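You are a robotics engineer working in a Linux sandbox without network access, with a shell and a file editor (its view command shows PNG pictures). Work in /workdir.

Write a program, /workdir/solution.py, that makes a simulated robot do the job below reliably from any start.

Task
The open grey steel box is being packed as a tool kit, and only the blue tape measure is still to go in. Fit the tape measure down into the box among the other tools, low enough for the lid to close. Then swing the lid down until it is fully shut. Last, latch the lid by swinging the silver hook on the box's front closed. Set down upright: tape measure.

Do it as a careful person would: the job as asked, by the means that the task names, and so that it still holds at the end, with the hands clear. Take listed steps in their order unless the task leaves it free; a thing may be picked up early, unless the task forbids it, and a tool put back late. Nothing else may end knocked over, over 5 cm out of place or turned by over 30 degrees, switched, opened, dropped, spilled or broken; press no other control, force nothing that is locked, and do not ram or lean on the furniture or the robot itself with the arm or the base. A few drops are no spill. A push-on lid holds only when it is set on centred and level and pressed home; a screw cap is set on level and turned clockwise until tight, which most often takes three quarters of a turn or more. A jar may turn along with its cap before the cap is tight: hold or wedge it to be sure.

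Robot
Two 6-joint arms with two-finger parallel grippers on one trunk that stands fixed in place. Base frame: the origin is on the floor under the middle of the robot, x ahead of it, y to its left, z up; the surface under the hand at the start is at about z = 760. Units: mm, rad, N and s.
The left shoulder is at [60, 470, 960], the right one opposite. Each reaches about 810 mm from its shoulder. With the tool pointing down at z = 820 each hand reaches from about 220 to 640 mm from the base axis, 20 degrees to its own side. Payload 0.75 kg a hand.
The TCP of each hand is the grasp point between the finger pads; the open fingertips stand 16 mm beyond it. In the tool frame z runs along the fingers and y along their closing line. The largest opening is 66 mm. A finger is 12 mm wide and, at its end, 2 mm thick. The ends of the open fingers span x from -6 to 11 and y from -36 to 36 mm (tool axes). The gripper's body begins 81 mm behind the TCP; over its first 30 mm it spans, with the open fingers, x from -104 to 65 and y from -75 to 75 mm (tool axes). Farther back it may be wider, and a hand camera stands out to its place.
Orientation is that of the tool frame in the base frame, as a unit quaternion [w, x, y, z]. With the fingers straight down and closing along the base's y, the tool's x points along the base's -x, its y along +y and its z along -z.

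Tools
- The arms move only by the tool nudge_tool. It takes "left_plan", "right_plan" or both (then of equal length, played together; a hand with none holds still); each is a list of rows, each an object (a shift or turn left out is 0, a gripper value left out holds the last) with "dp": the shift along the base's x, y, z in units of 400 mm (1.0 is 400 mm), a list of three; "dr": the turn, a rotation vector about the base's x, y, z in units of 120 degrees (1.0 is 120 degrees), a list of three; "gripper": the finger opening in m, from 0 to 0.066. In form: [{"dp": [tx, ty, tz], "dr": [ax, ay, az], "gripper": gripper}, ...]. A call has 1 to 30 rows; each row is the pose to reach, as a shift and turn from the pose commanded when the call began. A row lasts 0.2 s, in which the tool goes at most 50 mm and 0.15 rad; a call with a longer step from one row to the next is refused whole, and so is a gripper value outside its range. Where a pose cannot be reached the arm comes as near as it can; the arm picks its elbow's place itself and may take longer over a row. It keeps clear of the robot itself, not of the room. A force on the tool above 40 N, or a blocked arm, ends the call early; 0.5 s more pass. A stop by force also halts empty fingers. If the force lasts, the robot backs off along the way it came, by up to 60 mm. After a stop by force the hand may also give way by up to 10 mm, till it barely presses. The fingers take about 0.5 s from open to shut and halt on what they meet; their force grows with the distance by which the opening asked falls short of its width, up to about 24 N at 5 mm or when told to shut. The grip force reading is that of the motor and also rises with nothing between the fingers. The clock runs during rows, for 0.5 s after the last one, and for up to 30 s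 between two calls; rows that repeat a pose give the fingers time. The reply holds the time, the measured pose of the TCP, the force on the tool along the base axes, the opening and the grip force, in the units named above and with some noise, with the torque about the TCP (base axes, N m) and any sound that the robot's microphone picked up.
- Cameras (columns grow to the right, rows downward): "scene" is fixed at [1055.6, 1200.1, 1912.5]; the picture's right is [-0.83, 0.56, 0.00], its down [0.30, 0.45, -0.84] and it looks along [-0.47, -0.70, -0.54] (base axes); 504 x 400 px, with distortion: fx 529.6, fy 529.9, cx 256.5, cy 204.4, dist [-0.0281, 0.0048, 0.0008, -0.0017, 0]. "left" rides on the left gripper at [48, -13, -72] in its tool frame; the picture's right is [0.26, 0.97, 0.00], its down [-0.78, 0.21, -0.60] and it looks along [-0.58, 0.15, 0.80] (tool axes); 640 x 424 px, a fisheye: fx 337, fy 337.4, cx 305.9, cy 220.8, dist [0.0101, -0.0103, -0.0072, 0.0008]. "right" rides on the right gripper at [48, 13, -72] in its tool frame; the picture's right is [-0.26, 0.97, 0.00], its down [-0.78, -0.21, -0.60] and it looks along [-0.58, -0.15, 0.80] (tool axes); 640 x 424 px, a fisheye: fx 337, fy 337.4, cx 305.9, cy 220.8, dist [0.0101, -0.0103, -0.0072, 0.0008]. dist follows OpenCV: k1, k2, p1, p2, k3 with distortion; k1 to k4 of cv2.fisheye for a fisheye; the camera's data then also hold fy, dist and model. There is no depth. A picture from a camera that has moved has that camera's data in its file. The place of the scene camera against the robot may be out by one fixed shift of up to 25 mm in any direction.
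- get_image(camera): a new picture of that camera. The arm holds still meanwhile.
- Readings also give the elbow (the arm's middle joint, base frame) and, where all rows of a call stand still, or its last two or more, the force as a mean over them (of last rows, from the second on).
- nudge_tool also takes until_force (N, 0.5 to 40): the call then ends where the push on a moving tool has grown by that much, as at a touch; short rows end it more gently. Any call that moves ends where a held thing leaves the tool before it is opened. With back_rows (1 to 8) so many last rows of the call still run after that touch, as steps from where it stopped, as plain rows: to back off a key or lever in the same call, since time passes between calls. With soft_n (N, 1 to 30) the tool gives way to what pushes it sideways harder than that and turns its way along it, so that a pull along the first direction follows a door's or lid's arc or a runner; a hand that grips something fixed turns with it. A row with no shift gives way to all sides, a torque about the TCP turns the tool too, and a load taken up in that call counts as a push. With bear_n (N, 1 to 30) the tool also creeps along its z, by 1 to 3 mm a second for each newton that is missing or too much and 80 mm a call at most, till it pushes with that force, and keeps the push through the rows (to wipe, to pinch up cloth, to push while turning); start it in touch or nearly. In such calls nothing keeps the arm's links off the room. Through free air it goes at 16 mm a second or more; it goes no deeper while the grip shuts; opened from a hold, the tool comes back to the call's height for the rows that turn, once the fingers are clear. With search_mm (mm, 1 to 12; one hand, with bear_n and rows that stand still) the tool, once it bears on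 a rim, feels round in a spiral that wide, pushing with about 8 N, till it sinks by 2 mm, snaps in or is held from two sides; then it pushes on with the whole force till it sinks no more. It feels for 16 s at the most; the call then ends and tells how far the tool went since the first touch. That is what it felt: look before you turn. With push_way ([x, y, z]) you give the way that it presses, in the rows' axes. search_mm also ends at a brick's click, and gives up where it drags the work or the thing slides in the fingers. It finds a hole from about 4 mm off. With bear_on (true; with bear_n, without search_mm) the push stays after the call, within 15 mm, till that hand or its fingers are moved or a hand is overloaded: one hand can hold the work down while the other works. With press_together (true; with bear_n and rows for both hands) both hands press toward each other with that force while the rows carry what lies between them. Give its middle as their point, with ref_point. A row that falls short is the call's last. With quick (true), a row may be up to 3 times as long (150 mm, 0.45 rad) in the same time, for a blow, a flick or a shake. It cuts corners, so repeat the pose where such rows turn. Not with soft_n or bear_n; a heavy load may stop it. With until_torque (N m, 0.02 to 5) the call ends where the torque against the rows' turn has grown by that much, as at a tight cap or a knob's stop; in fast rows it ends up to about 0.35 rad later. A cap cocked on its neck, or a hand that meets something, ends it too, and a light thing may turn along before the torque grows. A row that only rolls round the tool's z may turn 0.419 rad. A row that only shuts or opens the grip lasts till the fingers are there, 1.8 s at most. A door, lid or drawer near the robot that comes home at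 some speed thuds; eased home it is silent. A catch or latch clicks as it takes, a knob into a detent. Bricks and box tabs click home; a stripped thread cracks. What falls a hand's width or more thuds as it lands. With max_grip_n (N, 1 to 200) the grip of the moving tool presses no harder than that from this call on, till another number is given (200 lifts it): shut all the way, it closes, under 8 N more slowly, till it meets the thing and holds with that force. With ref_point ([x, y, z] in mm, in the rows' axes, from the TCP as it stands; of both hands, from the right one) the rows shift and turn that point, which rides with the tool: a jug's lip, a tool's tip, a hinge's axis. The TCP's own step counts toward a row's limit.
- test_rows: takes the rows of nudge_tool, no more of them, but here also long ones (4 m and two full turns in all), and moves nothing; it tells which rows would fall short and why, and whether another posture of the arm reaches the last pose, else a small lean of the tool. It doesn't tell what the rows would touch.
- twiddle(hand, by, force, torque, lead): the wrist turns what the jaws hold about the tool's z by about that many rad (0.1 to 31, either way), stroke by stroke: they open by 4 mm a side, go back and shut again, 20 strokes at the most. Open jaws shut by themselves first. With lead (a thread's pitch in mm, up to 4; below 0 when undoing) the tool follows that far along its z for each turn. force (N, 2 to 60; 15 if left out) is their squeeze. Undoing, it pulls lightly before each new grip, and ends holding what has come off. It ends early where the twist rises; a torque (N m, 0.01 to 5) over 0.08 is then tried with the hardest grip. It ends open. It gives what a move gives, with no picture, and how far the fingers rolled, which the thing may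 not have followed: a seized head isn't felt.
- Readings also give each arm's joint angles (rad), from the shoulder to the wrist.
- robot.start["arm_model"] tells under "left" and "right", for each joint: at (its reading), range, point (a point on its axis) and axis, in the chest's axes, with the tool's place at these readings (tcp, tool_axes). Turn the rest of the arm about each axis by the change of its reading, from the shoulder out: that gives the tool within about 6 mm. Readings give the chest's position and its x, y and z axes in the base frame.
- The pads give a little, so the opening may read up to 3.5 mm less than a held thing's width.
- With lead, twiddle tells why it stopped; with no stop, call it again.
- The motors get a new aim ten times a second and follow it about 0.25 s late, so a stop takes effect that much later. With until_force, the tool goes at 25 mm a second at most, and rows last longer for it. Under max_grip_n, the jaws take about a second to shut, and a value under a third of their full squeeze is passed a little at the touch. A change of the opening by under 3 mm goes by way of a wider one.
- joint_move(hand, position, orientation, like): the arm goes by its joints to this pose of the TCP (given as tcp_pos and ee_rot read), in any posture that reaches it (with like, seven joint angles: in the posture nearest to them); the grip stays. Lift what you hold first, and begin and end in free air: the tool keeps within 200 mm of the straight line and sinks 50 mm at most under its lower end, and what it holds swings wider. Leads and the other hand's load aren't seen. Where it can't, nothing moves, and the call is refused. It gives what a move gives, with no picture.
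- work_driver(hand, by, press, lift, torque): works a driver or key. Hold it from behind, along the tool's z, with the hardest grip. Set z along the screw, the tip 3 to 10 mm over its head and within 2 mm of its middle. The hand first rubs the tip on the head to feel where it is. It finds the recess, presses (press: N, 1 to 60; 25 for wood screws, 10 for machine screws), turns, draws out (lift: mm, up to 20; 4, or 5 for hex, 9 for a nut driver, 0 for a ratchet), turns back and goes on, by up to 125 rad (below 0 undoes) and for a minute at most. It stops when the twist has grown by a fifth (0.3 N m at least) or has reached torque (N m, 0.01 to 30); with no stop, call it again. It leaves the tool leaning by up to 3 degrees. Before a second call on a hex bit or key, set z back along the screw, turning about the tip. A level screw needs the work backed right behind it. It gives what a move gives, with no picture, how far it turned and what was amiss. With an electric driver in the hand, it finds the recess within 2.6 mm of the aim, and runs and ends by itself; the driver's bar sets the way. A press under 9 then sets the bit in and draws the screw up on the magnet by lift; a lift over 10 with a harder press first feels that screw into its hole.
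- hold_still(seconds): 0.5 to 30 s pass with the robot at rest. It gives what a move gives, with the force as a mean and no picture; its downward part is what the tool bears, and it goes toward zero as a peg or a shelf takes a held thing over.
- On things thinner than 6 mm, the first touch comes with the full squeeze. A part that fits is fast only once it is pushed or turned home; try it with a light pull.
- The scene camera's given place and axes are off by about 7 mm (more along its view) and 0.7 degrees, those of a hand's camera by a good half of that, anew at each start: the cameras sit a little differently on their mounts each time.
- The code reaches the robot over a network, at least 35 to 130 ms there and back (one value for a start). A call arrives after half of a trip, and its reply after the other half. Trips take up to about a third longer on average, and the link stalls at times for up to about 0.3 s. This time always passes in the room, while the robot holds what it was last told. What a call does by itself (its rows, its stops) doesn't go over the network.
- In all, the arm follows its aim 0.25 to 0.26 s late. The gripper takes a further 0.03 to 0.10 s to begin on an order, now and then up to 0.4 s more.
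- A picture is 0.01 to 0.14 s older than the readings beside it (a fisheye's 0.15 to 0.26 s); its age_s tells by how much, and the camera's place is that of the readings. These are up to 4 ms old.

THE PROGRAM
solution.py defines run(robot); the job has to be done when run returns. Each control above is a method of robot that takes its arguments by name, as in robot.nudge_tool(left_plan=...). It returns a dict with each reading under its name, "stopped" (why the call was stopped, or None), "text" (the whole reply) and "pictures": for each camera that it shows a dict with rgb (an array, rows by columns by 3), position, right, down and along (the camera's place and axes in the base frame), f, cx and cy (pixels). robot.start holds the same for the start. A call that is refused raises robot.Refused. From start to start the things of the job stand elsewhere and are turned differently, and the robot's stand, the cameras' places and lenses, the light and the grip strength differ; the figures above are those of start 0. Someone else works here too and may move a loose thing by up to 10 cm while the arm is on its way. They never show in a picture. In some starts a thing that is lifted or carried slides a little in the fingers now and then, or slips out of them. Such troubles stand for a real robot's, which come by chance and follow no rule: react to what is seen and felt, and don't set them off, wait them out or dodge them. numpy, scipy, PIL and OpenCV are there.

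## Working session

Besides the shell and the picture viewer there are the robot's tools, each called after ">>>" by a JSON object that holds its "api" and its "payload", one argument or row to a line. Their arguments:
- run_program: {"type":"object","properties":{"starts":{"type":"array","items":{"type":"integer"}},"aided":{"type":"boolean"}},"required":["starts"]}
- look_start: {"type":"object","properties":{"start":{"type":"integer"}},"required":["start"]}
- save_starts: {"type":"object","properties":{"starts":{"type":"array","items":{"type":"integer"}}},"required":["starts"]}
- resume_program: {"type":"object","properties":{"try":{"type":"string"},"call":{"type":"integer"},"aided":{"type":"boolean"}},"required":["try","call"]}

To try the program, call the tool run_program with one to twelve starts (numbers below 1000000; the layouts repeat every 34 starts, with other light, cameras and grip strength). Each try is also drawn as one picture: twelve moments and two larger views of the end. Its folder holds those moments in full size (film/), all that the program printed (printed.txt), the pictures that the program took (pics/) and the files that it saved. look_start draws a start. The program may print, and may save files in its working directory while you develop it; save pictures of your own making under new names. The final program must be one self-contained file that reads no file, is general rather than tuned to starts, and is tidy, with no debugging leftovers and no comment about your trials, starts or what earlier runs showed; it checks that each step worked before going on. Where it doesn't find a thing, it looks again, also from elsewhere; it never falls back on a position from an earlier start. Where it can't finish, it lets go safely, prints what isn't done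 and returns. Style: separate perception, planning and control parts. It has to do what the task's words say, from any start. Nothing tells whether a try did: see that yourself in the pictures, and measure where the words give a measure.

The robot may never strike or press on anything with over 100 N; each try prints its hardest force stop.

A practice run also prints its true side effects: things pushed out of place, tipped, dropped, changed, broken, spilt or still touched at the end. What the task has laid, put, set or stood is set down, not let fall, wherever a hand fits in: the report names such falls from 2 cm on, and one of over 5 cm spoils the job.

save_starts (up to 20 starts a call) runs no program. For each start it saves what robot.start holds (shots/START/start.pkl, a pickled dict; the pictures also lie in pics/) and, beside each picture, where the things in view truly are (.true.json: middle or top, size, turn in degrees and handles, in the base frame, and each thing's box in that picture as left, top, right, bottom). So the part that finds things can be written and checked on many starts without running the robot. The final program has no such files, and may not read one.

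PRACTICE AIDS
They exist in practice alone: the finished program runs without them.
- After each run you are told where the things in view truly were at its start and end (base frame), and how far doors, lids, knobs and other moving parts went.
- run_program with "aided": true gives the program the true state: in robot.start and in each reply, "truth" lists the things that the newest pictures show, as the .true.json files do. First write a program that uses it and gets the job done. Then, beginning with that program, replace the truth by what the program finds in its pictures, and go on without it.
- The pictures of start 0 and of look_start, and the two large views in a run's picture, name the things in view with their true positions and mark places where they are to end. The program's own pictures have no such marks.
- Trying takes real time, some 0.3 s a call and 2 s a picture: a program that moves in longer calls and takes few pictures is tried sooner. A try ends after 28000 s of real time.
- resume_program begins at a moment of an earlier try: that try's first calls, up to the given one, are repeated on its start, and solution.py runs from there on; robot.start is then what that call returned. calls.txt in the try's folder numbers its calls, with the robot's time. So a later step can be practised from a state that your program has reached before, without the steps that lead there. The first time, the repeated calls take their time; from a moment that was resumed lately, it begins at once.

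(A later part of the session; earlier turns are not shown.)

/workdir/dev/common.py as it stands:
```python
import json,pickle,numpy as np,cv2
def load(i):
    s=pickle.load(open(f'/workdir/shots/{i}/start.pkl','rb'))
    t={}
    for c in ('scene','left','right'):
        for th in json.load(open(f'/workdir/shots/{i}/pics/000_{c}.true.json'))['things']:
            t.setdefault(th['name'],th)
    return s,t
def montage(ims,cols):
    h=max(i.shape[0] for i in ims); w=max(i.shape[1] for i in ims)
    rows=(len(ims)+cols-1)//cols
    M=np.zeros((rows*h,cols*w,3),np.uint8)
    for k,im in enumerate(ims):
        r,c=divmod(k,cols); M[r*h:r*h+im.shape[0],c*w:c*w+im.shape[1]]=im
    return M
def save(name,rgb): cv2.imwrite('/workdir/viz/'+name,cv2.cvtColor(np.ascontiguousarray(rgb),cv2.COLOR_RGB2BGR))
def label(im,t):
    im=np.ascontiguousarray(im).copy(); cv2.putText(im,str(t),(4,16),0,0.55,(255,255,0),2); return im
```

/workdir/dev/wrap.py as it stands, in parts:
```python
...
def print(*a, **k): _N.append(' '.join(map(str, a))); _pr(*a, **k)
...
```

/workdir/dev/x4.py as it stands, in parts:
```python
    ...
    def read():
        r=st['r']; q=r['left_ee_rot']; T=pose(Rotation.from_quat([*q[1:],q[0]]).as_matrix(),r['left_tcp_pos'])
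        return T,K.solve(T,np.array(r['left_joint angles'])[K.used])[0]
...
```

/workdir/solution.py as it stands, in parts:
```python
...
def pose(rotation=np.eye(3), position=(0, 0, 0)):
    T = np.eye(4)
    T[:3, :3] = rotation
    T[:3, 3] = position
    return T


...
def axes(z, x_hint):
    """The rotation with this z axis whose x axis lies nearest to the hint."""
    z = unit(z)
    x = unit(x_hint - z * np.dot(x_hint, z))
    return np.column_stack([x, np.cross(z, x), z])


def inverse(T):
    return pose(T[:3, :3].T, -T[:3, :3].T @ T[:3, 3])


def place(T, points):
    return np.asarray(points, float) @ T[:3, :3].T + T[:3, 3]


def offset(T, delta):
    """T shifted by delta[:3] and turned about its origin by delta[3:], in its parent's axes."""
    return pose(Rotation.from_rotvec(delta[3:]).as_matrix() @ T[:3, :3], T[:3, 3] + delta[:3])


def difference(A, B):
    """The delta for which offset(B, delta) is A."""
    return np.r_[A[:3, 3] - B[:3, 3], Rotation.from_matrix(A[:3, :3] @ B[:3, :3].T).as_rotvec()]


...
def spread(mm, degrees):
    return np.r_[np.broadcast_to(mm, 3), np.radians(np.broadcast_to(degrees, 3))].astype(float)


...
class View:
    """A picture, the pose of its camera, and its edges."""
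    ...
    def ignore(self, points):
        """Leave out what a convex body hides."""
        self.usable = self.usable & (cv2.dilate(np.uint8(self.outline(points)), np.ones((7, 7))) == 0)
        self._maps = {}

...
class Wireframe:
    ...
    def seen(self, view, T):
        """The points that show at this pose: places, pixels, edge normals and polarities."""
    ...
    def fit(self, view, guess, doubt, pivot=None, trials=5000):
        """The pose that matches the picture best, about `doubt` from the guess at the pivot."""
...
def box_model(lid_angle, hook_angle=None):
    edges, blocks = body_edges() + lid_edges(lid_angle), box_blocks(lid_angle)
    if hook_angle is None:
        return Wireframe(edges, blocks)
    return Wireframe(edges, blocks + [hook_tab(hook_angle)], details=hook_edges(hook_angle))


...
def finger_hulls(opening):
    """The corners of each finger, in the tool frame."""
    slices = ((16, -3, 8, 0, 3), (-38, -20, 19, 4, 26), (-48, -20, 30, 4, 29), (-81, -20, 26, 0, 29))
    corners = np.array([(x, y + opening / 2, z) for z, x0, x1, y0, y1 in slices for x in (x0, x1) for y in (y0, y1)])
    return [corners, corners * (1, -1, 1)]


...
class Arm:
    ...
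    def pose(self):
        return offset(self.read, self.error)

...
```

```bash
cd /workdir; tail -22 runs/033_start106/calls.txt | cut -c1-200; ls runs/033_start106/pics | tail -14; ls runs/033_start106; cat dev/show.py | head -60
```

```text
60 119.3 s nudge_tool
61 120.3 s nudge_tool
62 121.2 s nudge_tool
63 122.2 s nudge_tool
64 123.2 s nudge_tool
65 124.2 s nudge_tool
66 125.1 s nudge_tool
67 126.1 s nudge_tool
68 127.0 s nudge_tool
69 128.0 s nudge_tool
70 129.0 s nudge_tool
71 129.9 s nudge_tool
72 130.9 s nudge_tool
73 136.2 s nudge_tool
74 138.0 s nudge_tool
75 138.1 s get_image
76 142.5 s nudge_tool
77 142.5 s get_image
78 146.8 s nudge_tool
79 146.9 s get_image
80 151.0 s nudge_tool
81 152.8 s nudge_tool
058_scene.json
058_scene.png
059_left.json
059_left.png
064_left.json
064_left.png
073_left.json
073_left.png
095_left.json
095_left.png
097_left.json
097_left.png
100_left.json
100_left.png
calls.txt
film
film.png
pics
printed.txt
solution.py
import sys; sys.path.insert(0,'/workdir/dev')
from common import *
L=pickle.load(open(sys.argv[1]+'/log.pkl','rb'))['log']
P=[(k,e) for k,e in enumerate(L) if e['kind']=='pic']
sel=eval(sys.argv[2]) if len(sys.argv)>2 else range(len(P))
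sc=float(sys.argv[3]) if len(sys.argv)>3 else 1
cols=int(sys.argv[4]) if len(sys.argv)>4 else 3
ims=[label(cv2.resize(P[j][1]['rep']['pictures'][P[j][1]['cam']]['rgb'],None,fx=sc,fy=sc,interpolation=cv2.INTER_AREA if sc<1 else cv2.INTER_CUBIC),f"{j} {P[j][1].get('tag','')}") for j in sel]
save('a.png',montage(ims,cols))
```

View /workdir/runs/033_start106/film.png

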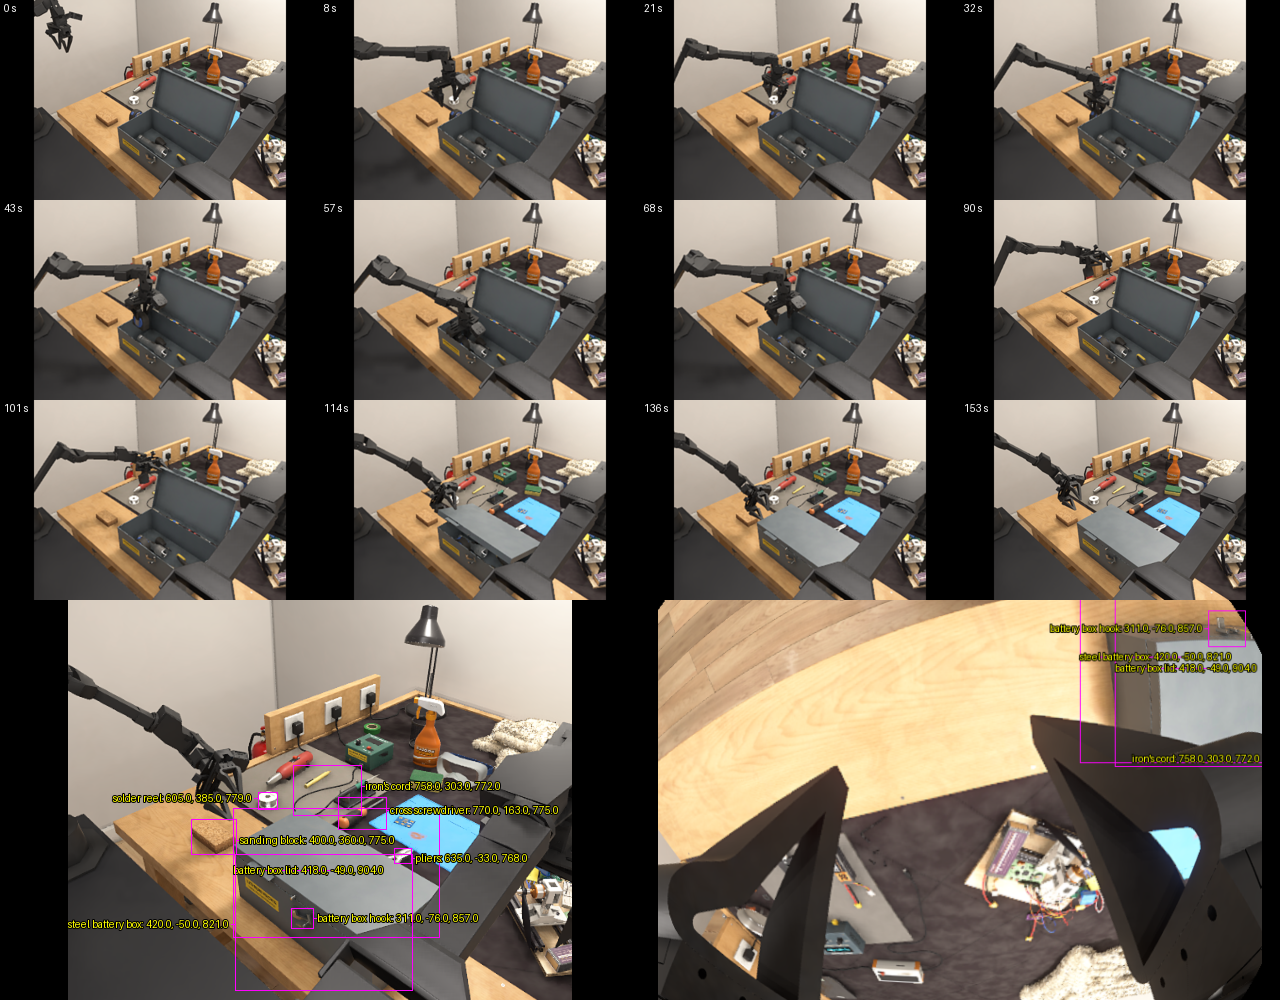

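```bash
cd /workdir; cat dev/common.py; cat runs/033_start106/pics/095_left.json | head -c 1500; python3 - <<'E'
import cv2,numpy as np
ims=[cv2.imread(f'/workdir/runs/033_start106/pics/{k}_left.png') for k in ('064','073','095','100')]
cv2.imwrite('/workdir/viz/a.png',np.vstack([np.hstack(ims[:2]),np.hstack(ims[2:])]))
E
```

```text
import json,pickle,numpy as np,cv2
def load(i):
    s=pickle.load(open(f'/workdir/shots/{i}/start.pkl','rb'))
    t={}
    for c in ('scene','left','right'):
        for th in json.load(open(f'/workdir/shots/{i}/pics/000_{c}.true.json'))['things']:
            t.setdefault(th['name'],th)
    return s,t
def montage(ims,cols):
    h=max(i.shape[0] for i in ims); w=max(i.shape[1] for i in ims)
    rows=(len(ims)+cols-1)//cols
    M=np.zeros((rows*h,cols*w,3),np.uint8)
    for k,im in enumerate(ims):
        r,c=divmod(k,cols); M[r*h:r*h+im.shape[0],c*w:c*w+im.shape[1]]=im
    return M
def save(name,rgb): cv2.imwrite('/workdir/viz/'+name,cv2.cvtColor(np.ascontiguousarray(rgb),cv2.COLOR_RGB2BGR))
def label(im,t):
    im=np.ascontiguousarray(im).copy(); cv2.putText(im,str(t),(4,16),0,0.55,(255,255,0),2); return im
{"position": [328.6, 263.8, 1005.9], "right": [-0.4079, 0.454, -0.7922], "down": [0.802, 0.5928, -0.0731], "along": [0.4365, -0.6651, -0.6059], "f": 337.0, "cx": 305.9, "cy": 220.8, "fy": 337.4, "dist": [0.0101, -0.0103, -0.0072, 0.0008], "model": "fisheye", "age_s": 0.249}
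```

View /workdir/viz/a.png

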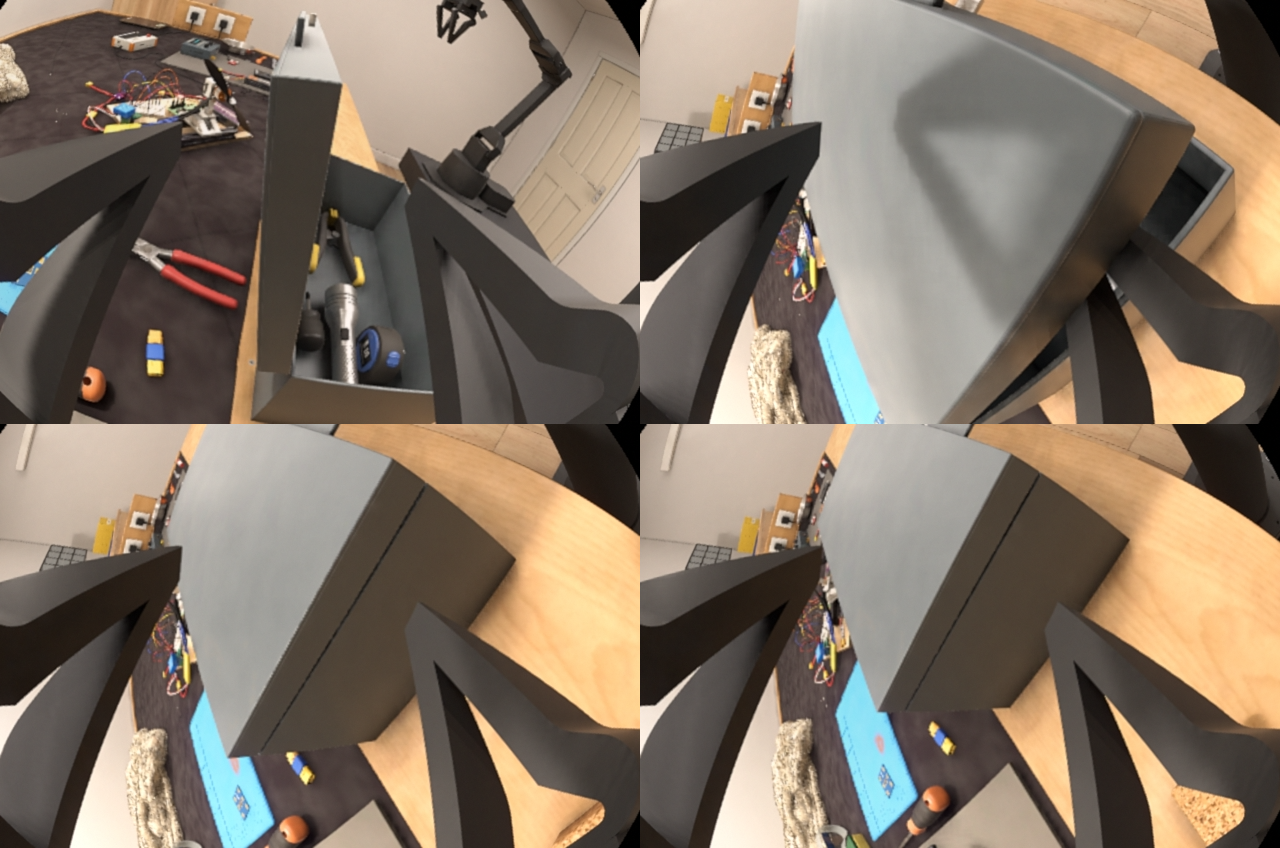

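```bash
cd /workdir; cat > dev/r106.py <<'E'
import sys,json; sys.path.insert(0,'/workdir'); sys.path.insert(0,'/workdir/dev')
from solution import *
from common import save,montage
def pic(run,name):
    d=json.load(open(f'/workdir/runs/{run}/pics/{name}.json')); d['rgb']=cv2.imread(f'/workdir/runs/{run}/pics/{name}.png')[...,::-1].copy(); return d
def draw(v,model,T):
    im=v.rgb.copy(); _,px,_,_=model.seen(v,T)
    for p in px: cv2.circle(im,tuple(np.int32(p+0.5).tolist()),1,(255,0,0),-1)
    return im
if __name__=='__main__':
    box=pose(position=(420,-50,760)); ims=[]
    mount=inverse(np.eye(4))
    for name,lid in (('073_left',12),('095_left',0),('097_left',0),('100_left',0)):
        v=View(pic('033_start106',name))
        R=axes((-0.58,0.15,0.80),(0.26,0.97,0)); tool=v.camera@inverse(pose(R,(48,-13,-72)))
        for hull in finger_hulls(66): v.ignore(place(tool,hull))
        f=box_model(lid).fit(v,box,spread(15,3.5),tool[:3,3],20000)
        print(name,round(f.share,2),round(f.matched),np.round(difference(box@inverse(f.pose)@tool,tool)*[1,1,1,57.3,57.3,57.3],1))
        ims.append(draw(v,box_model(lid),f.pose))
        if lid==0:
            print({a:(round(g.share,2),round(g.matched)) for a in (0,3,8,105) for g in [box_model(a).fit(v,f.pose,spread(5,1.5),v.camera[:3,3],trials=2000)]})
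    save('a.png',montage(ims,2))
E
python3 dev/r106.py
```

```text
073_left 0.61 88 [  6.1  -2.6 -17.3  -1.4  -4.9   3.4]
095_left 0.74 135 [10.4 -6.4 -5.7 -1.   0.3  4. ]
{0: (0.74, 135), 3: (0.47, 99), 8: (0.42, 90), 105: (0.21, 75)}
097_left 0.74 141 [11.  -4.4 -4.5 -0.9  0.   4. ]
{0: (0.74, 140), 3: (0.45, 98), 8: (0.42, 94), 105: (0.22, 80)}
100_left 0.71 140 [10.8 -3.5 -3.5 -1.  -0.   3.9]
{0: (0.71, 140), 3: (0.47, 104), 8: (0.47, 115), 105: (0.2, 75)}
```

View /workdir/viz/a.png

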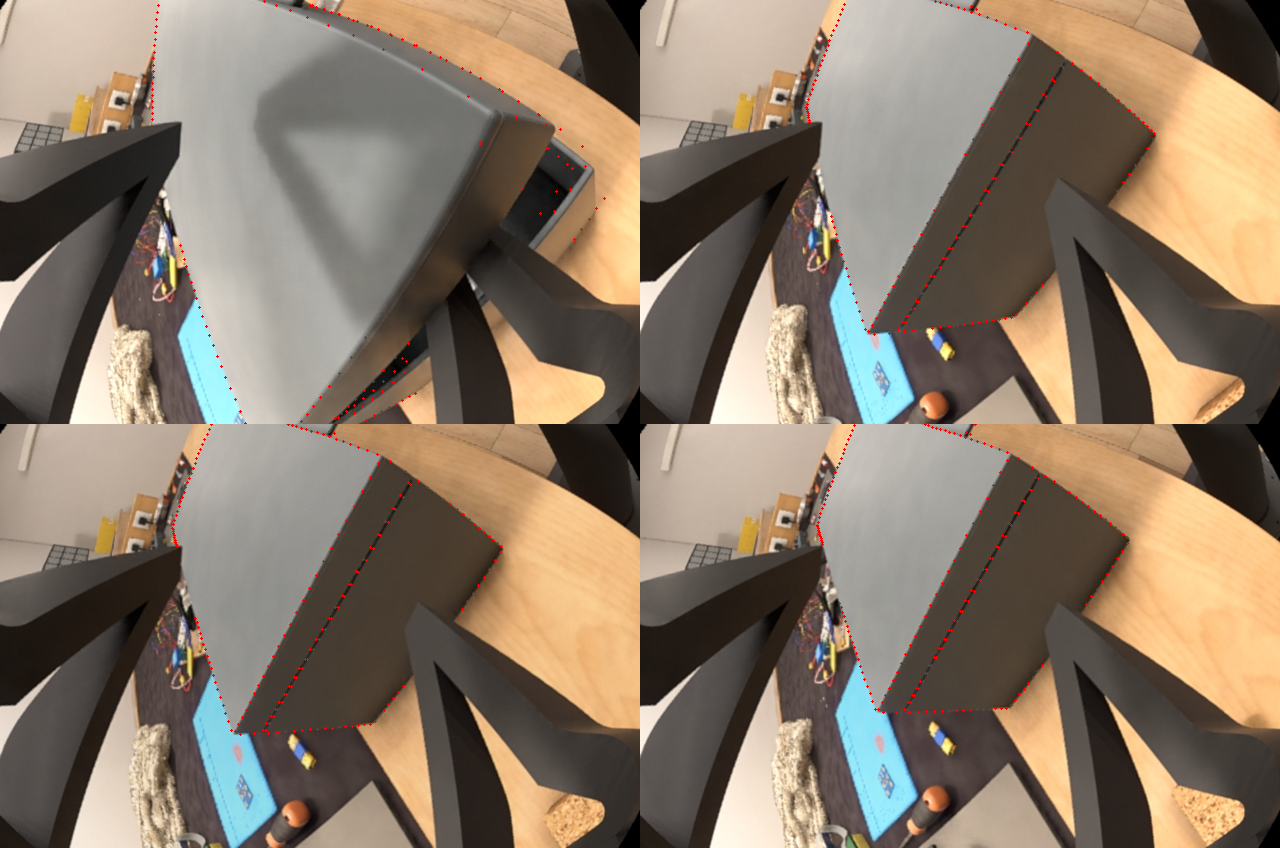

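```bash
cd /workdir; grep -A22 "lid 1[0-9]\.\|lid [5-9]\.\|lid 2[0-9]\." runs/030_start90/notes.txt | cut -c1-160 | head -40; for d in runs/02[38]* runs/030*; do python3 - $d <<'E'
import sys,re
N=open(sys.argv[1]+'/notes.txt').read().split('\n')
k=[i for i,l in enumerate(N) if ': rest' in l]
if k:
    k=k[0]; S=[i for i,l in enumerate(N) if ': sight' in l]
    a=max(i for i in S if i<k); b=min(i for i in S if i>k); p=max(i for i in S if i<a)
    f=lambda i:N[i].split('sight ')[1].split('[')[0]+N[i].split('[')[-1][:-1]
    print(sys.argv[1][5:],'|',f(p),'|',f(a),'|',f(b),'|',N[a+1].split(':')[1][:10],sum('creep' in l for l in N[a:k]),N[k].split('rest')[1])
E
done
```

```text
59:  box [370.0, -100.0]  lid 12.0 hook 70.0
61: creep [-0.6 0.2 -4.8 0.3 0.2 0.0]
62: creep [-1.3 -0.1 -8.7 0.5 0.4 -0.1]
63: creep [0.0 -0.7 -11.7 -0.4 -0.0 -0.2]
64: creep [0.7 -0.3 -13.3 -0.2 0.0 0.0]
65: creep [0.8 -0.4 -13.3 -0.2 -0.1 0.1]
66: creep [0.7 -0.2 -13.2 -0.6 -0.1 0.1]
67: rest [-64.2 174.6 122.7] 65.90
  [68] time_s: 132.9 heard: thud
70: sight 0.66 137 [374.7 -98.4 764.1 -0.1] [4.0 1.0 2.2 0.2 -0.7 -0.2]
70: lid 0.66 0.46 0.42 0.28
70:  box [370.0, -100.0]  lid -0.0 hook 70.0
73: track_box 0.45 0.45 [-0.2 0.4 -0.0 -0.0 -0.0 -0.1]
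74: sight 0.61 265 [374.7 -98.4 764.1 -0.1] [-10.5 16.8 6.1 4.9 0.9 0.0]
76: sight 0.56 221 [374.7 -98.4 764.1 -0.1] [-10.9 16.3 6.1 4.3 1.1 -0.2]
78: entry [0.5 -0.9 -0.8 -0.1 0.2 -0.1] [0.0 0.9 0.4] 74
79: pushed [1.5 -6.1 -2.8 -0.5 -0.3 -0.9]
81: sight 0.60 205 [374.7 -98.4 764.1 -0.1] [-7.8 16.2 8.0 4.5 0.4 -0.5]
81: hook 0 0.57 0.57
81:  box [370.0, -100.0]  lid -0.0 hook 0.0
The tape measure stands in the box, the lid is shut and the hook is closed.
023_start66 | 0.71 143 0.7 4.2 5.0 -2.2 -1.8 -0.2 | 0.70 142 0.7 -2.1 2.0 -2.1 -2.3 -0.6 | 0.61 215 0.9 -2.9 6.0 -2.2 -0.9 -0.3 |   box [370 9  [-64.1 172.3 117.8] 66.10
023_start67 | 0.70 163 8.7 10.0 5.8 -1.2 0.4 2.7 | 0.67 112 8.8 4.6 1.7 -0.6 0.2 2.7 | 0.76 293 8.7 6.4 3.4 -0.5 0.5 2.1 |   box [370 7  [-65.3 173.5 122.4] 66.30
023_start68 | 0.72 151 -4.6 -13.9 -8.5 3.0 1.5 -3.5 | 0.66 127 -9.2 -5.3 -6.4 2.9 1.1 -3.6 | 0.69 139 -8.3 -5.1 -6.5 2.7 1.4 -3.5 |   box [420 8  [-65.7 173.8 121.7] 65.90
023_start69 | 0.70 130 1.0 5.5 4.8 -0.6 2.6 -0.7 | 0.67 139 -0.0 2.9 0.9 -0.0 1.9 0.1 | 0.55 192 0.6 1.7 3.6 -0.0 2.6 0.0 |   box [351 6  [-64.5 173.1 120.5] 65.80
028_start75 | 0.69 150 -0.8 -8.3 6.3 -0.8 -4.9 -2.9 | 0.62 97 -1.1 -6.4 6.5 -1.5 -3.4 -4.9 | 0.72 147 -0.1 -8.2 6.5 -1.1 -3.6 -4.3 |   box [420 7  [-65.3 173.8 121.4] 65.80
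028_start76 | 0.62 121 9.7 12.2 1.7 -1.4 -2.8 2.8 | 0.58 98 8.8 8.1 -1.0 -1.0 -5.3 2.0 | 0.69 145 10.2 6.1 2.7 -0.6 -3.5 2.7 |   box [360 10  [-63.1 171.9 116.6] 66.10
028_start77 | 0.67 136 7.0 11.6 8.2 -1.0 -0.3 1.6 | 0.64 103 7.5 2.9 3.4 -0.5 -1.0 2.1 | 0.75 295 7.4 1.6 5.2 -0.7 -0.1 1.8 |   box [332 6  [-63.2 172.6 121.6] 66.10
028_start78 | 0.62 131 2.4 5.6 1.6 -1.3 -3.0 1.2 | 0.54 77 3.0 0.3 -1.1 -0.8 -4.5 0.4 | 0.62 125 3.3 -0.7 4.4 -0.7 -3.1 1.0 |   box [400 10  [-63.7 173.4 116.1] 65.80
028_start79 | 0.68 138 -1.2 -4.2 3.8 0.8 -2.9 -1.1 | 0.63 105 -3.9 -2.2 -0.4 0.4 -3.4 -2.6 | 0.71 157 -3.2 -3.9 1.1 0.5 -2.8 -2.4 |   box [370 8  [-63.5 173.4 120.5] 65.90
028_start81 | 0.69 136 3.2 2.9 6.1 -0.5 -1.2 0.6 | 0.64 85 3.1 2.4 5.7 -0.2 -1.4 0.7 | 0.72 150 2.3 2.3 6.5 -0.4 -1.2 1.0 |   box [365 5  [-63.6 173.5 121.0] 66.10
028_start83 | 0.69 140 -1.0 -1.2 -5.6 1.8 2.1 -0.8 | 0.68 106 -1.8 0.7 -5.9 1.8 1.2 0.1 | 0.67 125 -1.9 1.7 -5.8 2.0 1.5 0.4 |   box [392 7  [-63.7 174.4 121.1] 65.90
028_start84 | 0.67 146 -1.1 -0.1 -1.5 1.7 1.3 0.3 | 0.63 109 -2.8 1.5 -2.5 1.7 0.5 0.9 | 0.72 160 -3.8 1.7 -2.6 1.7 0.7 0.9 |   box [370 6  [-66.4 173.5 122.3] 66.00
028_start85 | 0.68 138 -0.6 0.7 8.6 -0.8 2.1 -0.8 | 0.62 93 1.1 -3.3 8.9 -0.0 3.1 0.9 | 0.58 206 -0.2 -3.0 8.4 -0.1 2.8 0.4 |   box [370 7  [-66.2 175.0 123.8] 66.00
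028_start86 | 0.70 143 -4.3 -1.1 4.4 1.9 -1.4 -1.7 | 0.71 132 -7.4 2.7 5.0 1.9 -1.5 -3.3 | 0.69 143 -6.5 0.5 3.6 2.1 -1.1 -3.5 |   box [412 7  [-65.0 172.7 122.9] 66.00
028_start88 | 0.70 131 -2.8 -3.5 -4.1 1.4 6.4 -2.1 | 0.69 214 -3.7 -0.8 -4.6 1.5 5.0 0.9 | 0.64 227 -3.2 0.7 -4.0 1.8 5.9 0.7 |   box [370 6  [-64.6 173.5 121.1] 66.10
028_start89 | 0.66 137 8.9 4.0 12.0 -4.1 -0.6 0.5 | 0.59 73 10.9 -5.5 8.5 -2.6 0.3 1.1 | 0.73 151 10.4 -6.9 11.7 -3.1 0.5 1.4 |   box [370 7  [-66.0 174.3 118.6] 65.80
030_start100 | 0.68 138 7.2 1.3 8.3 -1.8 -1.9 -1.1 | 0.63 112 6.4 -2.5 3.1 -1.8 -2.4 -0.9 | 0.76 292 7.8 -3.1 5.9 -1.8 -1.5 -0.9 |   box [370 7  [-63.9 172.7 119.2] 66.30
030_start101 | 0.68 137 8.0 8.9 5.1 -1.4 0.5 2.0 | 0.63 103 6.3 5.5 0.7 -0.4 -1.4 2.0 | 0.72 160 7.0 3.4 3.7 -0.5 0.0 2.6 |   box [370 8  [-62.5 174.0 119.5] 66.10
030_start90 | 0.66 133 4.7 2.6 3.6 -0.1 -0.6 0.1 | 0.65 88 3.9 2.1 1.8 -0.1 -0.9 -0.4 | 0.66 137 4.0 1.0 2.2 0.2 -0.7 -0.2 |   box [370 6  [-64.2 174.6 122.7] 65.90
030_start91 | 0.69 137 -14.5 -14.4 -6.3 3.2 0.3 -3.5 | 0.68 122 -18.7 -7.4 -4.5 2.2 -0.7 -4.4 | 0.65 137 -17.9 -9.2 -3.1 2.4 0.3 -4.3 |   box [387 9  [-63.8 174.4 119.1] 66.10
030_start92 | 0.69 141 1.9 5.6 1.8 -0.5 -3.2 1.2 | 0.68 86 2.8 -0.2 0.3 -1.1 -3.2 0.6 | 0.70 150 1.9 0.8 0.0 -0.6 -3.0 0.5 |   box [386 8  [-63.6 173.3 122.3] 66.00
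030_start93 | 0.67 135 11.4 8.1 3.1 -1.8 1.0 2.1 | 0.62 107 10.0 7.1 0.5 -0.9 -0.6 3.0 | 0.71 149 11.4 5.9 3.4 -0.9 0.4 3.4 |   box [308 6  [-63.8 174.3 118.5] 65.90
030_start94 | 0.67 139 -1.7 4.0 0.0 1.3 -1.1 0.5 | 0.63 88 -2.1 3.9 -0.3 0.8 -1.8 -0.3 | 0.70 136 -2.0 5.4 -0.9 1.1 -1.7 -0.4 |   box [385 6  [-63.8 173.0 121.3] 65.60
030_start95 | 0.69 164 -11.2 -10.9 -5.7 3.4 2.1 -3.1 | 0.66 134 -13.6 -3.9 -4.6 2.6 1.1 -3.0 | 0.71 145 -12.8 -4.9 -4.1 2.6 1.7 -2.9 |   box [395 7  [-62.6 174.0 120.1] 65.80
030_start96 | 0.65 134 -12.0 -7.0 -3.1 2.3 -0.5 -3.0 | 0.62 93 -15.6 0.6 -5.2 1.9 -2.1 -3.7 | 0.66 130 -14.6 0.6 -2.6 2.3 -0.8 -3.6 |   box [320 9  [-65.5 173.0 117.7] 65.80
030_start97 | 0.67 143 -2.0 3.6 8.5 1.1 -0.6 -1.4 | 0.62 95 -1.8 5.9 11.3 1.4 0.8 -2.3 | 0.63 122 -0.7 4.2 8.4 1.6 0.4 -2.5 |   box [370 6  [-64.1 173.4 125.8] 65.90
030_start98 | 0.67 133 4.8 6.6 6.8 -1.4 1.7 1.1 | 0.66 78 5.5 0.2 4.4 -0.7 1.8 1.7 | 0.70 157 4.8 -1.0 4.2 -0.9 2.0 2.1 |   box [345 7  [-63.9 171.3 121.9] 65.90
030_start99 | 0.65 140 9.3 14.6 5.0 -3.0 0.2 3.3 | 0.57 69 11.2 3.8 1.9 -2.1 0.2 4.0 | 0.68 177 10.6 3.3 3.1 -2.4 0.3 4.4 |   box [370 7  [-64.8 173.7 120.1] 66.10
```

```bash
cd /workdir; cat dev/mk.sh; cat dev/marg.py | head -40; ls dev; cat dev/dev_head.py 2>/dev/null | head -80
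```

```text
#!/bin/bash
# mk.sh [extra file]: development build
cd /workdir
cat src/*.py "$@" dev/wrap.py > solution.py
python3 -m py_compile solution.py
import sys,glob,re,numpy as np,collections
R=collections.defaultdict(list)
for pat in sys.argv[1:]:
  for r in sorted(glob.glob('/workdir/runs/%s*'%pat)):
    N=open(r+'/notes.txt').read().split('\n'); nm=r.split('/')[-1]; pushes=0
    for l in N:
        w=l.replace('[',' ').replace(']',' ').split()
        if len(w)<2: continue
        k=w[1]
        if k=='sight': R['sight share'].append((float(w[2]),nm,w[0])); R['sight matched'].append((float(w[3]),nm,w[0]))
        if k=='track_box': R['box share'].append((float(w[2]),nm)); R['-there/here'].append((-round(float(w[3])/float(w[2]),2),nm))
        if k=='spot': R['-clutter'].append((-float(w[-1]),nm))
        if k=='find_tape': R['find'].append((float(w[-1]),nm,w[0]))
        if k=='track': R['track'].append((float(w[-1]),nm,w[0]))
        if k=='lid' and len(w)==6: R['lid shut'].append((float(w[2]),nm)); R['lid margin'].append((round(float(w[2])-max(map(float,w[3:])),2),nm))
        if k=='hook' and len(w)==5: R['hook'].append((float(w[3]),nm,w[2])); pushes+=1
        if k=='rest': R['rest y'].append((float(w[3]),nm)); R['-rest y'].append((-float(w[3]),nm))
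        if k=='grasp': R['grasp merit'].append((float(w[3]),nm))
    R['-pushes'].append((-pushes,nm))
for k,v in R.items(): print(k,len(v),'med',np.median([x[0] for x in v]),*[' '.join(map(str,x)).replace('_start','/') for x in sorted(v)[:5]],sep=' | ')
ba.py
common.py
e1.py
e10.py
e11.py
e12.py
e2.py
e3.py
e4.py
e5.py
e6.py
e7.py
e8.py
e9.py
ed.py
edge0.py
env.py
fd.pkl
final.sh
final_v1.py
fit1.pkl
fl.py
g1.py
g2.py
geo0.py
kin.py
lib0.py
marg.py
mk.sh
r106.py
rec.sh
s1.py
show.py
st.py
t1.py
t10.py
t11.py
t12.py
t13.py
t14.py
t15.py
t16.py
t17.py
t18.py
t19.py
t2.py
t20.py
t21.py
t22.py
t23.py
t24.py
t25.py
t26.py
t27.py
t28.py
t29.py
t3.py
t30.py
t31.py
t32.py
t33.py
t34.py
t35.py
t36.py
t37.py
t38.py
t39.py
t4.py
t5.py
t6.py
t7.py
t8.py
t9.py
td.pkl
tp.py
wrap.py
x1.py
x2.py
x3.py
x4.py
```

```bash
cd /workdir; cat dev/wrap.py; for d in runs/02[38]* runs/030*; do grep -h -A1 "sight" $d/notes.txt | grep -o "lid [0-9.]* hook 70" | grep -v "lid 105\|lid 0.0" ; done | tr '\n' ' '; nproc
```

```text
# ---- development only
import pickle as _pk, traceback as _tb
_run = run
class _Log:
    def __init__(s, r): s._r = r; s.log = []; s.start = r.start; s.Refused = r.Refused; s.truth = r.start.get('truth'); s.n = 0; s.snap = {}
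    def __getattr__(s, k):
        f = getattr(s._r, k)
        def call(**kw):
            if _J: s.snap[s.n] = _state()
            rep = f(**kw); s.n += 1
            if rep.get('truth'): s.truth = rep['truth']
            s.log.append(dict(kind='pic' if k == 'get_image' else 'move', cam=kw.get('camera'), rep=rep, kw=kw, n=s.n))
            if k != 'get_image' and any(w in rep['text'].lower() for w in ('sound', 'heard', 'click', 'thud', 'short')) or rep.get('stopped'):
                _N.append('  [%d] ' % s.n + ' '.join(l for l in rep['text'].split('\n') if not l.startswith(('left_', 'right_', 'chest', 'left joints', 'right joints')))[:260])
            return rep
        return call
_look = Arm.look
def _look2(self):
    v = _look(self); self.robot.log[-1].update(camera=v.camera, tool=self.pose, read=self.read, mount=self.mount, opening=self.opening, usable=np.packbits(v.usable)); return v
Arm.look = _look2
def note(*a, log=None):
    if log: _L.log[-1].update(log)
    def f(x):
        if isinstance(x, np.ndarray):
            if x.shape == (4, 4): x = np.r_[x[:3, 3], heading(x)]
            elif x.shape == (6,): x = np.r_[x[:3], np.degrees(x[3:])]
            return '[' + ' '.join('%.1f' % v for v in x.ravel()) + ']'
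        return '%.2f' % x if isinstance(x, (float, np.floating)) else str(x)
    _N.append(' '.join(['%d:' % _L.n, *map(f, a)]))
_J = []; _N = []; _pr = print
def print(*a, **k): _N.append(' '.join(map(str, a))); _pr(*a, **k)
def _state():
    j = _J[0]
    return _pk.dumps(dict(job={k: v for k, v in vars(j).items() if isinstance(v, (int, float, np.ndarray))}, **{h: {k: v for k, v in vars(getattr(j, h)).items() if k not in ('robot', 'chain', 'trail')} for h in ('left', 'right')}))
_init = Job.__init__
def _init2(self, robot): _init(self, robot); _J[:] = [self]
Job.__init__ = _init2
def resume(robot, name, n):
    import glob
    d = _pk.load(open(sorted(glob.glob('/workdir/runs/%s*' % name))[0] + '/log.pkl', 'rb')); robot.start = d['start']; robot.n = n
    j = Job(robot); st = _pk.loads(d['snap'][n]); vars(j).update(st['job']); vars(j.left).update(st['left']); vars(j.right).update(st['right'])
    return j
def tr():
    t = _L.truth or []; t = t['things'] if isinstance(t, dict) else t; t = {x['name']: x for x in t}
    return ' '.join('%s %s' % (k[-4:], t[k].get('now', t[k].get('centre', [0])[:2])) for k in ('steel battery box', 'battery box lid', 'battery box hook') if k in t)
def run(robot):
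    global _L
    _L = _Log(robot)
    try: _run(_L)
    except Exception: _tb.print_exc(file=__import__('sys').stdout)
    finally: open('notes.txt', 'w').write('\n'.join(_N) + '\n'); _pk.dump(dict(start=_L.start, log=_L.log, snap={**_L.snap, **({_L.n: _state()} if _J else {})}), open('log.pkl', 'wb'))
lid 13.5 hook 70 lid 11.7 hook 70 lid 11.5 hook 70 lid 12.4 hook 70 lid 11.9 hook 70 lid 14.6 hook 70 lid 13.0 hook 70 lid 14.3 hook 70 lid 12.3 hook 70 lid 12.2 hook 70 lid 12.0 hook 70 lid 11.4 hook 70 lid 10.7 hook 70 lid 11.3 hook 70 lid 11.9 hook 70 lid 12.7 hook 70 lid 13.3 hook 70 lid 13.6 hook 70 lid 12.0 hook 70 lid 12.4 hook 70 lid 11.8 hook 70 lid 13.1 hook 70 lid 11.8 hook 70 lid 12.1 hook 70 lid 13.1 hook 70 lid 10.6 hook 70 lid 12.2 hook 70 lid 12.9 hook 70 2
```

```bash
cd /workdir; cat > dev/t40.py <<'E'
import sys,glob,pickle,time; sys.path.insert(0,'/workdir'); sys.path.insert(0,'/workdir/dev')
from solution import *
np.set_printoptions(suppress=True,linewidth=200)
K=np.array([1,1,1,57.3,57.3,57.3]); A=[];B=[]
for r in sorted(glob.glob('/workdir/runs/02[38]*')+glob.glob('/workdir/runs/030*')+glob.glob('/workdir/runs/019*')):
    L=[e for e in pickle.load(open(r+'/log.pkl','rb'))['log'] if e['kind']=='pic' and e['cam']=='left' and 'lid' in e]
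    k=[i for i,e in enumerate(L) if e['lid']==12]
    if not k or k[0]+1>=len(L) or 'read' not in L[k[0]]: continue
    p,e,n=L[k[0]-1:k[0]+2]
    tool=offset(e['read'],difference(p['tool'],p['read'])); ref=offset(e['read'],difference(n['tool'],n['read']))
    v=View(e['rep']['pictures']['left'],tool@e['mount'])
    for hull in finger_hulls(e['opening']): v.ignore(place(tool,hull))
    t=e['rep']['truth']; t=t['things'] if isinstance(t,dict) else t; true=[x['now'] for x in t if x['name']=='battery box lid'][0]
    t0=time.time()
    F={a:box_model(a).fit(v,e['box'],spread(7,2.5),tool[:3,3],3000) for a in np.arange(9,18.1,1)}
    a=max(F,key=lambda a:F[a].share)
    d=lambda f:difference(e['box']@inverse(f.pose)@tool,ref)*K
    A.append(d(F[12])); B.append(d(F[a]))
    print(r[-12:],true,a,' '.join('%2d'%(100*f.share) for f in F.values()),np.round(A[-1],1),np.round(B[-1],1),round(time.time()-t0,1),flush=True)
for M in (A,B): print(np.round(np.mean(M,0),1),np.round(np.std(M,0),1),np.round(np.abs(M).max(0),1))
E
timeout 570 python3 dev/t40.py
```

```text
/019_start54 11.7 12.0 52 61 66 69 63 61 58 56 55 54 [ 0.3 -0.4  0.6 -0.2 -0.4 -0. ] [ 0.3 -0.4  0.6 -0.2 -0.4 -0. ] 6.1
/019_start55 11.3 12.0 48 59 61 63 60 53 52 47 45 46 [-0.5 -0.1 -0.9  0.3  0.5  0.3] [-0.5 -0.1 -0.9  0.3  0.5  0.3] 5.8
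/019_start56 11.7 12.0 58 61 64 65 59 56 52 50 49 42 [ 0.7  2.   1.  -0.1 -0.  -0.1] [ 0.7  2.   1.  -0.1 -0.  -0.1] 5.7
/019_start57 12.4 12.0 57 60 60 64 64 56 57 55 50 48 [-0.7  1.7 -0.3  0.1 -1.1 -0.2] [-0.7  1.7 -0.3  0.1 -1.1 -0.2] 5.5
/019_start58 12.3 12.0 51 55 60 66 61 56 51 48 46 45 [-0.3 -0.2 -0.2 -0.4 -0.3  0.1] [-0.3 -0.2 -0.2 -0.4 -0.3  0.1] 5.6
/019_start61 10.9 12.0 54 57 63 64 56 52 53 50 38 33 [-0.4 -0.4  1.9 -0.2 -0.6  0.7] [-0.4 -0.4  1.9 -0.2 -0.6  0.7] 5.7
/019_start62 13.5 14.0 53 61 58 60 66 67 63 58 54 60 [-1.8  0.3 -3.2 -0.5 -1.7 -0.2] [ 0.4 -0.1  2.  -0.3  0.1 -0. ] 5.5
/019_start63 12.4 13.0 55 60 68 71 74 67 62 63 56 49 [ 0.2  2.9 -0.2 -0.  -0.6 -0.3] [ 1.1  2.3  1.3 -0.   0.   0.1] 5.0
/019_start64 11.7 12.0 49 56 64 67 65 62 56 54 49 48 [-0.7 -0.   0.2  0.  -0.1 -0.3] [-0.7 -0.   0.2  0.  -0.1 -0.3] 5.4
/019_start65 14.8 15.0 36 36 36 37 54 56 57 55 50 46 [-3.4 12.4 -1.   0.2 -0.9  0.2] [-1.  -0.2  0.5 -0.2 -0.1  0.2] 5.2
/023_start66 13.5 14.0 35 62 61 70 72 75 67 65 42 43 [-0.2  0.8 -4.   0.1 -1.5 -0.2] [ 1.9  0.3  0.5  0.   0.3 -0.1] 5.4
/023_start67 11.7 12.0 56 58 65 67 59 55 52 52 53 42 [ 0.1 -1.8 -1.7 -0.1 -0.3  0.5] [ 0.1 -1.8 -1.7 -0.1 -0.3  0.5] 5.6
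/023_start68 11.5 11.0 58 62 66 66 58 57 55 54 50 42 [-0.8 -0.2  0.1  0.1 -0.3 -0. ] [-1.9 -0.  -2.3  0.  -1.1 -0.2] 5.6
/023_start69 12.4 13.0 58 61 65 66 68 62 58 56 53 40 [-0.6  1.2 -2.7 -0.  -0.6  0. ] [ 0.4  0.9 -0.4  0.1  0.1  0.3] 5.6
/028_start75 11.9 13.0 57 58 59 62 62 56 49 46 43 35 [-1.   1.8 -0.  -0.4  0.2 -0.5] [ 0.2  2.1  3.1 -0.3  1.4 -0.6] 5.6
/028_start76 14.6 15.0 50 55 60 58 60 63 66 59 60 59 [-1.4  2.  -3.7 -0.3 -1.8 -0.6] [ 1.9  1.3  2.9 -0.4  0.7 -0.4] 5.5
/028_start77 13.0 13.0 45 54 60 64 70 69 64 44 45 41 [ 0.1  1.3 -1.8  0.2 -0.8  0.2] [1.2 1.2 0.5 0.1 0.  0.3] 5.4
/028_start78 14.3 14.0 51 52 56 53 60 66 64 58 54 46 [-0.3  1.  -5.5 -0.1 -1.4 -0.7] [ 1.9  1.  -0.6 -0.2  0.2 -0.6] 5.3
/028_start79 12.3 13.0 54 56 60 63 63 54 54 55 55 59 [-0.7  1.7 -1.5 -0.1 -0.6 -0.2] [ 0.4  1.4  0.8  0.   0.2 -0.1] 5.3
/028_start81 12.2 12.0 53 53 63 63 61 60 55 55 48 37 [ 0.8  0.1 -0.8  0.2 -0.2 -0.3] [ 0.8  0.1 -0.8  0.2 -0.2 -0.3] 5.3
/028_start83 12.0 13.0 53 57 62 67 68 63 55 54 51 48 [ 0.1 -1.  -0.1 -0.3 -0.3 -0.3] [ 1.2 -0.9  2.9 -0.1  0.7 -0.3] 5.8
/028_start84 11.4 11.0 57 60 63 63 57 56 57 55 53 48 [ 1.  -0.2  0.2  0.  -0.2 -0. ] [-0.  -0.1 -2.2 -0.1 -1.  -0.1] 5.8
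/028_start85 10.7 11.0 60 65 68 61 59 59 56 58 55 38 [ 1.3 -0.3  0.3  0.1  0.2  0.4] [ 0.3 -0.2 -2.   0.  -0.6  0.4] 5.7
/028_start86 11.3 12.0 59 60 66 70 60 57 55 57 58 41 [-0.9  2.3  1.4 -0.2 -0.4  0.2] [-0.9  2.3  1.4 -0.2 -0.4  0.2] 5.8
/028_start88 11.9 14.0 49 47 56 69 73 74 67 57 58 47 [-0.6 -1.5 -0.6 -0.3 -0.9  0.2] [ 1.6 -1.6  4.4 -0.2  0.9  0.2] 6.3
/028_start89 12.7 13.0 51 54 59 59 64 58 52 50 49 37 [ 0.4  1.4 -3.2  0.4 -0.2 -0.3] [ 1.3  1.2 -1.   0.4  0.6 -0.2] 5.9
030_start100 13.3 13.0 55 58 62 63 67 65 61 61 60 59 [-1.4  0.6 -2.8  0.1 -0.9 -0. ] [-0.4  0.3 -0.6  0.1 -0.   0.1] 6.4
030_start101 13.6 14.0 57 56 61 63 66 69 59 61 61 59 [-0.7  2.2 -3.   0.1 -1.4 -0.5] [ 1.5  1.6  1.3  0.1  0.4 -0.3] 6.4
/030_start90 12.0 12.0 46 51 62 64 61 53 52 51 46 47 [-0.2  1.  -0.3 -0.3 -0.2 -0.3] [-0.2  1.  -0.3 -0.3 -0.2 -0.3] 6.5
/030_start91 12.4 12.0 54 60 63 68 66 61 56 49 46 40 [-0.8  1.8 -1.4 -0.2 -1.  -0.2] [-0.8  1.8 -1.4 -0.2 -1.  -0.2] 6.9
/030_start92 11.8 12.0 54 54 64 67 62 58 56 48 42 43 [ 0.8 -1.1  0.2 -0.5 -0.2  0.1] [ 0.8 -1.1  0.2 -0.5 -0.2  0.1] 6.6
/030_start93 13.1 14.0 53 54 61 62 67 71 66 60 60 57 [-1.4  1.2 -2.9  0.  -1.  -0.5] [ 0.7  1.1  2.1  0.1  0.7 -0.4] 7.1
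/030_start94 11.8 12.0 51 56 62 63 57 54 51 50 46 35 [-0.1 -1.5  0.6 -0.3 -0.1  0.1] [-0.1 -1.5  0.6 -0.3 -0.1  0.1] 7.2
/030_start95 12.1 12.0 54 56 58 65 61 55 52 48 47 44 [-0.8  1.  -0.5 -0.  -0.5 -0.1] [-0.8  1.  -0.5 -0.  -0.5 -0.1] 7.5
/030_start96 13.1 13.0 52 54 61 61 65 59 53 50 45 43 [-1.  -0.  -2.7 -0.4 -1.3 -0.2] [ 0.1  0.1  0.3 -0.2 -0.2 -0.2] 6.9
/030_start97 10.6 11.0 61 65 66 61 59 52 50 48 44 45 [-1.2  1.6  2.8 -0.2  0.4  0.3] [-2.9  0.4 -1.5 -0.3 -1.1  0.8] 6.9
/030_start98 12.2 12.0 39 48 61 66 63 61 56 37 36 33 [ 0.7  1.2  0.2  0.1 -0.2 -0.4] [ 0.7  1.2  0.2  0.1 -0.2 -0.4] 7.0
/030_start99 12.9 12.0 37 47 52 58 57 56 52 53 48 33 [ 0.5  0.5 -2.2  0.1 -0.3 -0.2] [ 0.5  0.5 -2.2  0.1 -0.3 -0.2] 6.9
[-0.4  0.9 -1.  -0.1 -0.6 -0.1] [0.9 2.2 1.8 0.2 0.6 0.3] [ 3.4 12.4  5.5  0.5  1.8  0.7]
[ 0.2  0.5  0.3 -0.1 -0.1 -0. ] [1.  1.1 1.6 0.2 0.6 0.3] [2.9 2.3 4.4 0.5 1.4 0.8]
```

```bash
cd /workdir; grep -H ": sight" runs/02[3-9]*/notes.txt runs/03[0-2]*/notes.txt | awk '{split($1,a,":"); if ($3>0 && $4/$3>70) print $3,$4,a[1],a[2]}' | sort -n | awk 'NR<=16{print} END{print NR}'; cat >> dev/r106.py <<'E'
    v=View(pic('033_start106','073_left')); tool=v.camera@inverse(pose(R,(48,-13,-72)))
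    for hull in finger_hulls(66): v.ignore(place(tool,hull))
    b=offset(tool,np.r_[10,-4,-5,np.radians([-1,0,4])]); g=tool@inverse(b)@box
    for a in np.arange(7.5,24,1.5):
        f=box_model(a).fit(v,g,spread(7,2.5),tool[:3,3],3000)
        print(a,round(f.share,2),round(f.matched),np.round(difference(box@inverse(f.pose)@tool,tool)*[1,1,1,57.3,57.3,57.3],1))
E
python3 dev/r106.py | tail -11
```

```text
0.48 192 runs/028_start79/notes.txt 71
0.49 190 runs/023_start67/notes.txt 67
0.50 191 runs/028_start81/notes.txt 74
0.52 195 runs/028_start83/notes.txt 73
0.52 200 runs/028_start88/notes.txt 71
0.53 185 runs/028_start77/notes.txt 68
0.53 201 runs/028_start75/notes.txt 91
0.53 205 runs/023_start69/notes.txt 67
0.53 207 runs/023_start68/notes.txt 74
0.53 211 runs/028_start76/notes.txt 75
0.53 49 runs/026_start14/notes.txt 49
0.54 109 runs/028_start76/notes.txt 46
0.54 204 runs/028_start89/notes.txt 74
0.54 235 runs/023_start67/notes.txt 65
0.54 77 runs/028_start78/notes.txt 54
0.55 192 runs/023_start69/notes.txt 61
390
7.5 0.45 59 [ 4.1 -2.7 -0.3 -0.7  0.6  3.4]
9.0 0.47 57 [ 8.3 -4.4 -6.7 -0.4 -1.2  3.4]
10.5 0.42 53 [ 5.3 -2.7 -2.5 -0.7 -0.1  3.4]
12.0 0.61 88 [  6.1  -2.5 -17.1  -1.4  -4.9   3.4]
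13.5 0.46 58 [ 7.2 -1.3 -8.1 -1.1 -1.8  2.9]
15.0 0.6 74 [ 8.7 -2.6 -9.5 -1.3 -1.9  3.5]
16.5 0.64 80 [10.2 -2.6 -5.6 -1.2 -0.4  3.5]
18.0 0.67 85 [11.8 -2.6 -2.  -1.1  1.   3.5]
19.5 0.56 71 [13.5 -3.   0.6 -1.   2.1  3.7]
21.0 0.55 88 [11.1 -2.4  7.4 -0.9  3.9  3.6]
22.5 0.39 66 [11.9 -0.9  6.  -1.1  3.4  3.1]awk: cmd. line:1: (FILENAME=- FNR=529) fatal: division by zero attempted
```

```bash
cd /workdir; cat > dev/x5.py <<'E'
import sys; sys.path.insert(0,'/workdir/dev')
from ed import *
import re
s=open(P).read() if isinstance(P,str) else None
print(P)
E
cat dev/ed.py; grep -n -A10 "^def read_lid" src/30_perception*
```

```text
def sub(f,a,b,n=1):
    f='/workdir/src/'+f; s=open(f).read(); assert s.count(a)>=1,(f,a); open(f,'w').write(s.replace(a,b) if n==0 else s.replace(a,b,n))
def cut(f,a,b,new):
    f='/workdir/src/'+f; s=open(f).read(); i=s.index(a); j=s.index(b,i) if b else len(s); open(f,'w').write(s[:i]+new+s[j:])
G,V,M,P,L,C,T='10_geometry.py','20_vision.py','25_models.py','30_perception.py','40_planning.py','50_control.py','60_task.py'
38:def read_lid(view, box):
39-    """Whether the lid shows as shut, ajar or open: the angle that matches the picture best, or None."""
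40-    shares = {angle: box_model(angle).fit(view, box, spread(5, 1.5), view.camera[:3, 3], trials=2000).share
41-              for angle in (0, 3, 8, LID_OPEN)}
42-    angle = max(shares, key=shares.get)
43-    note('lid', *shares.values())
44-    return angle if shares[angle] > 0.4 else None
45-
46-
47-def read_hook(view, box):
48-    """The angle at which the hook's edges match the picture best, or None."""
```

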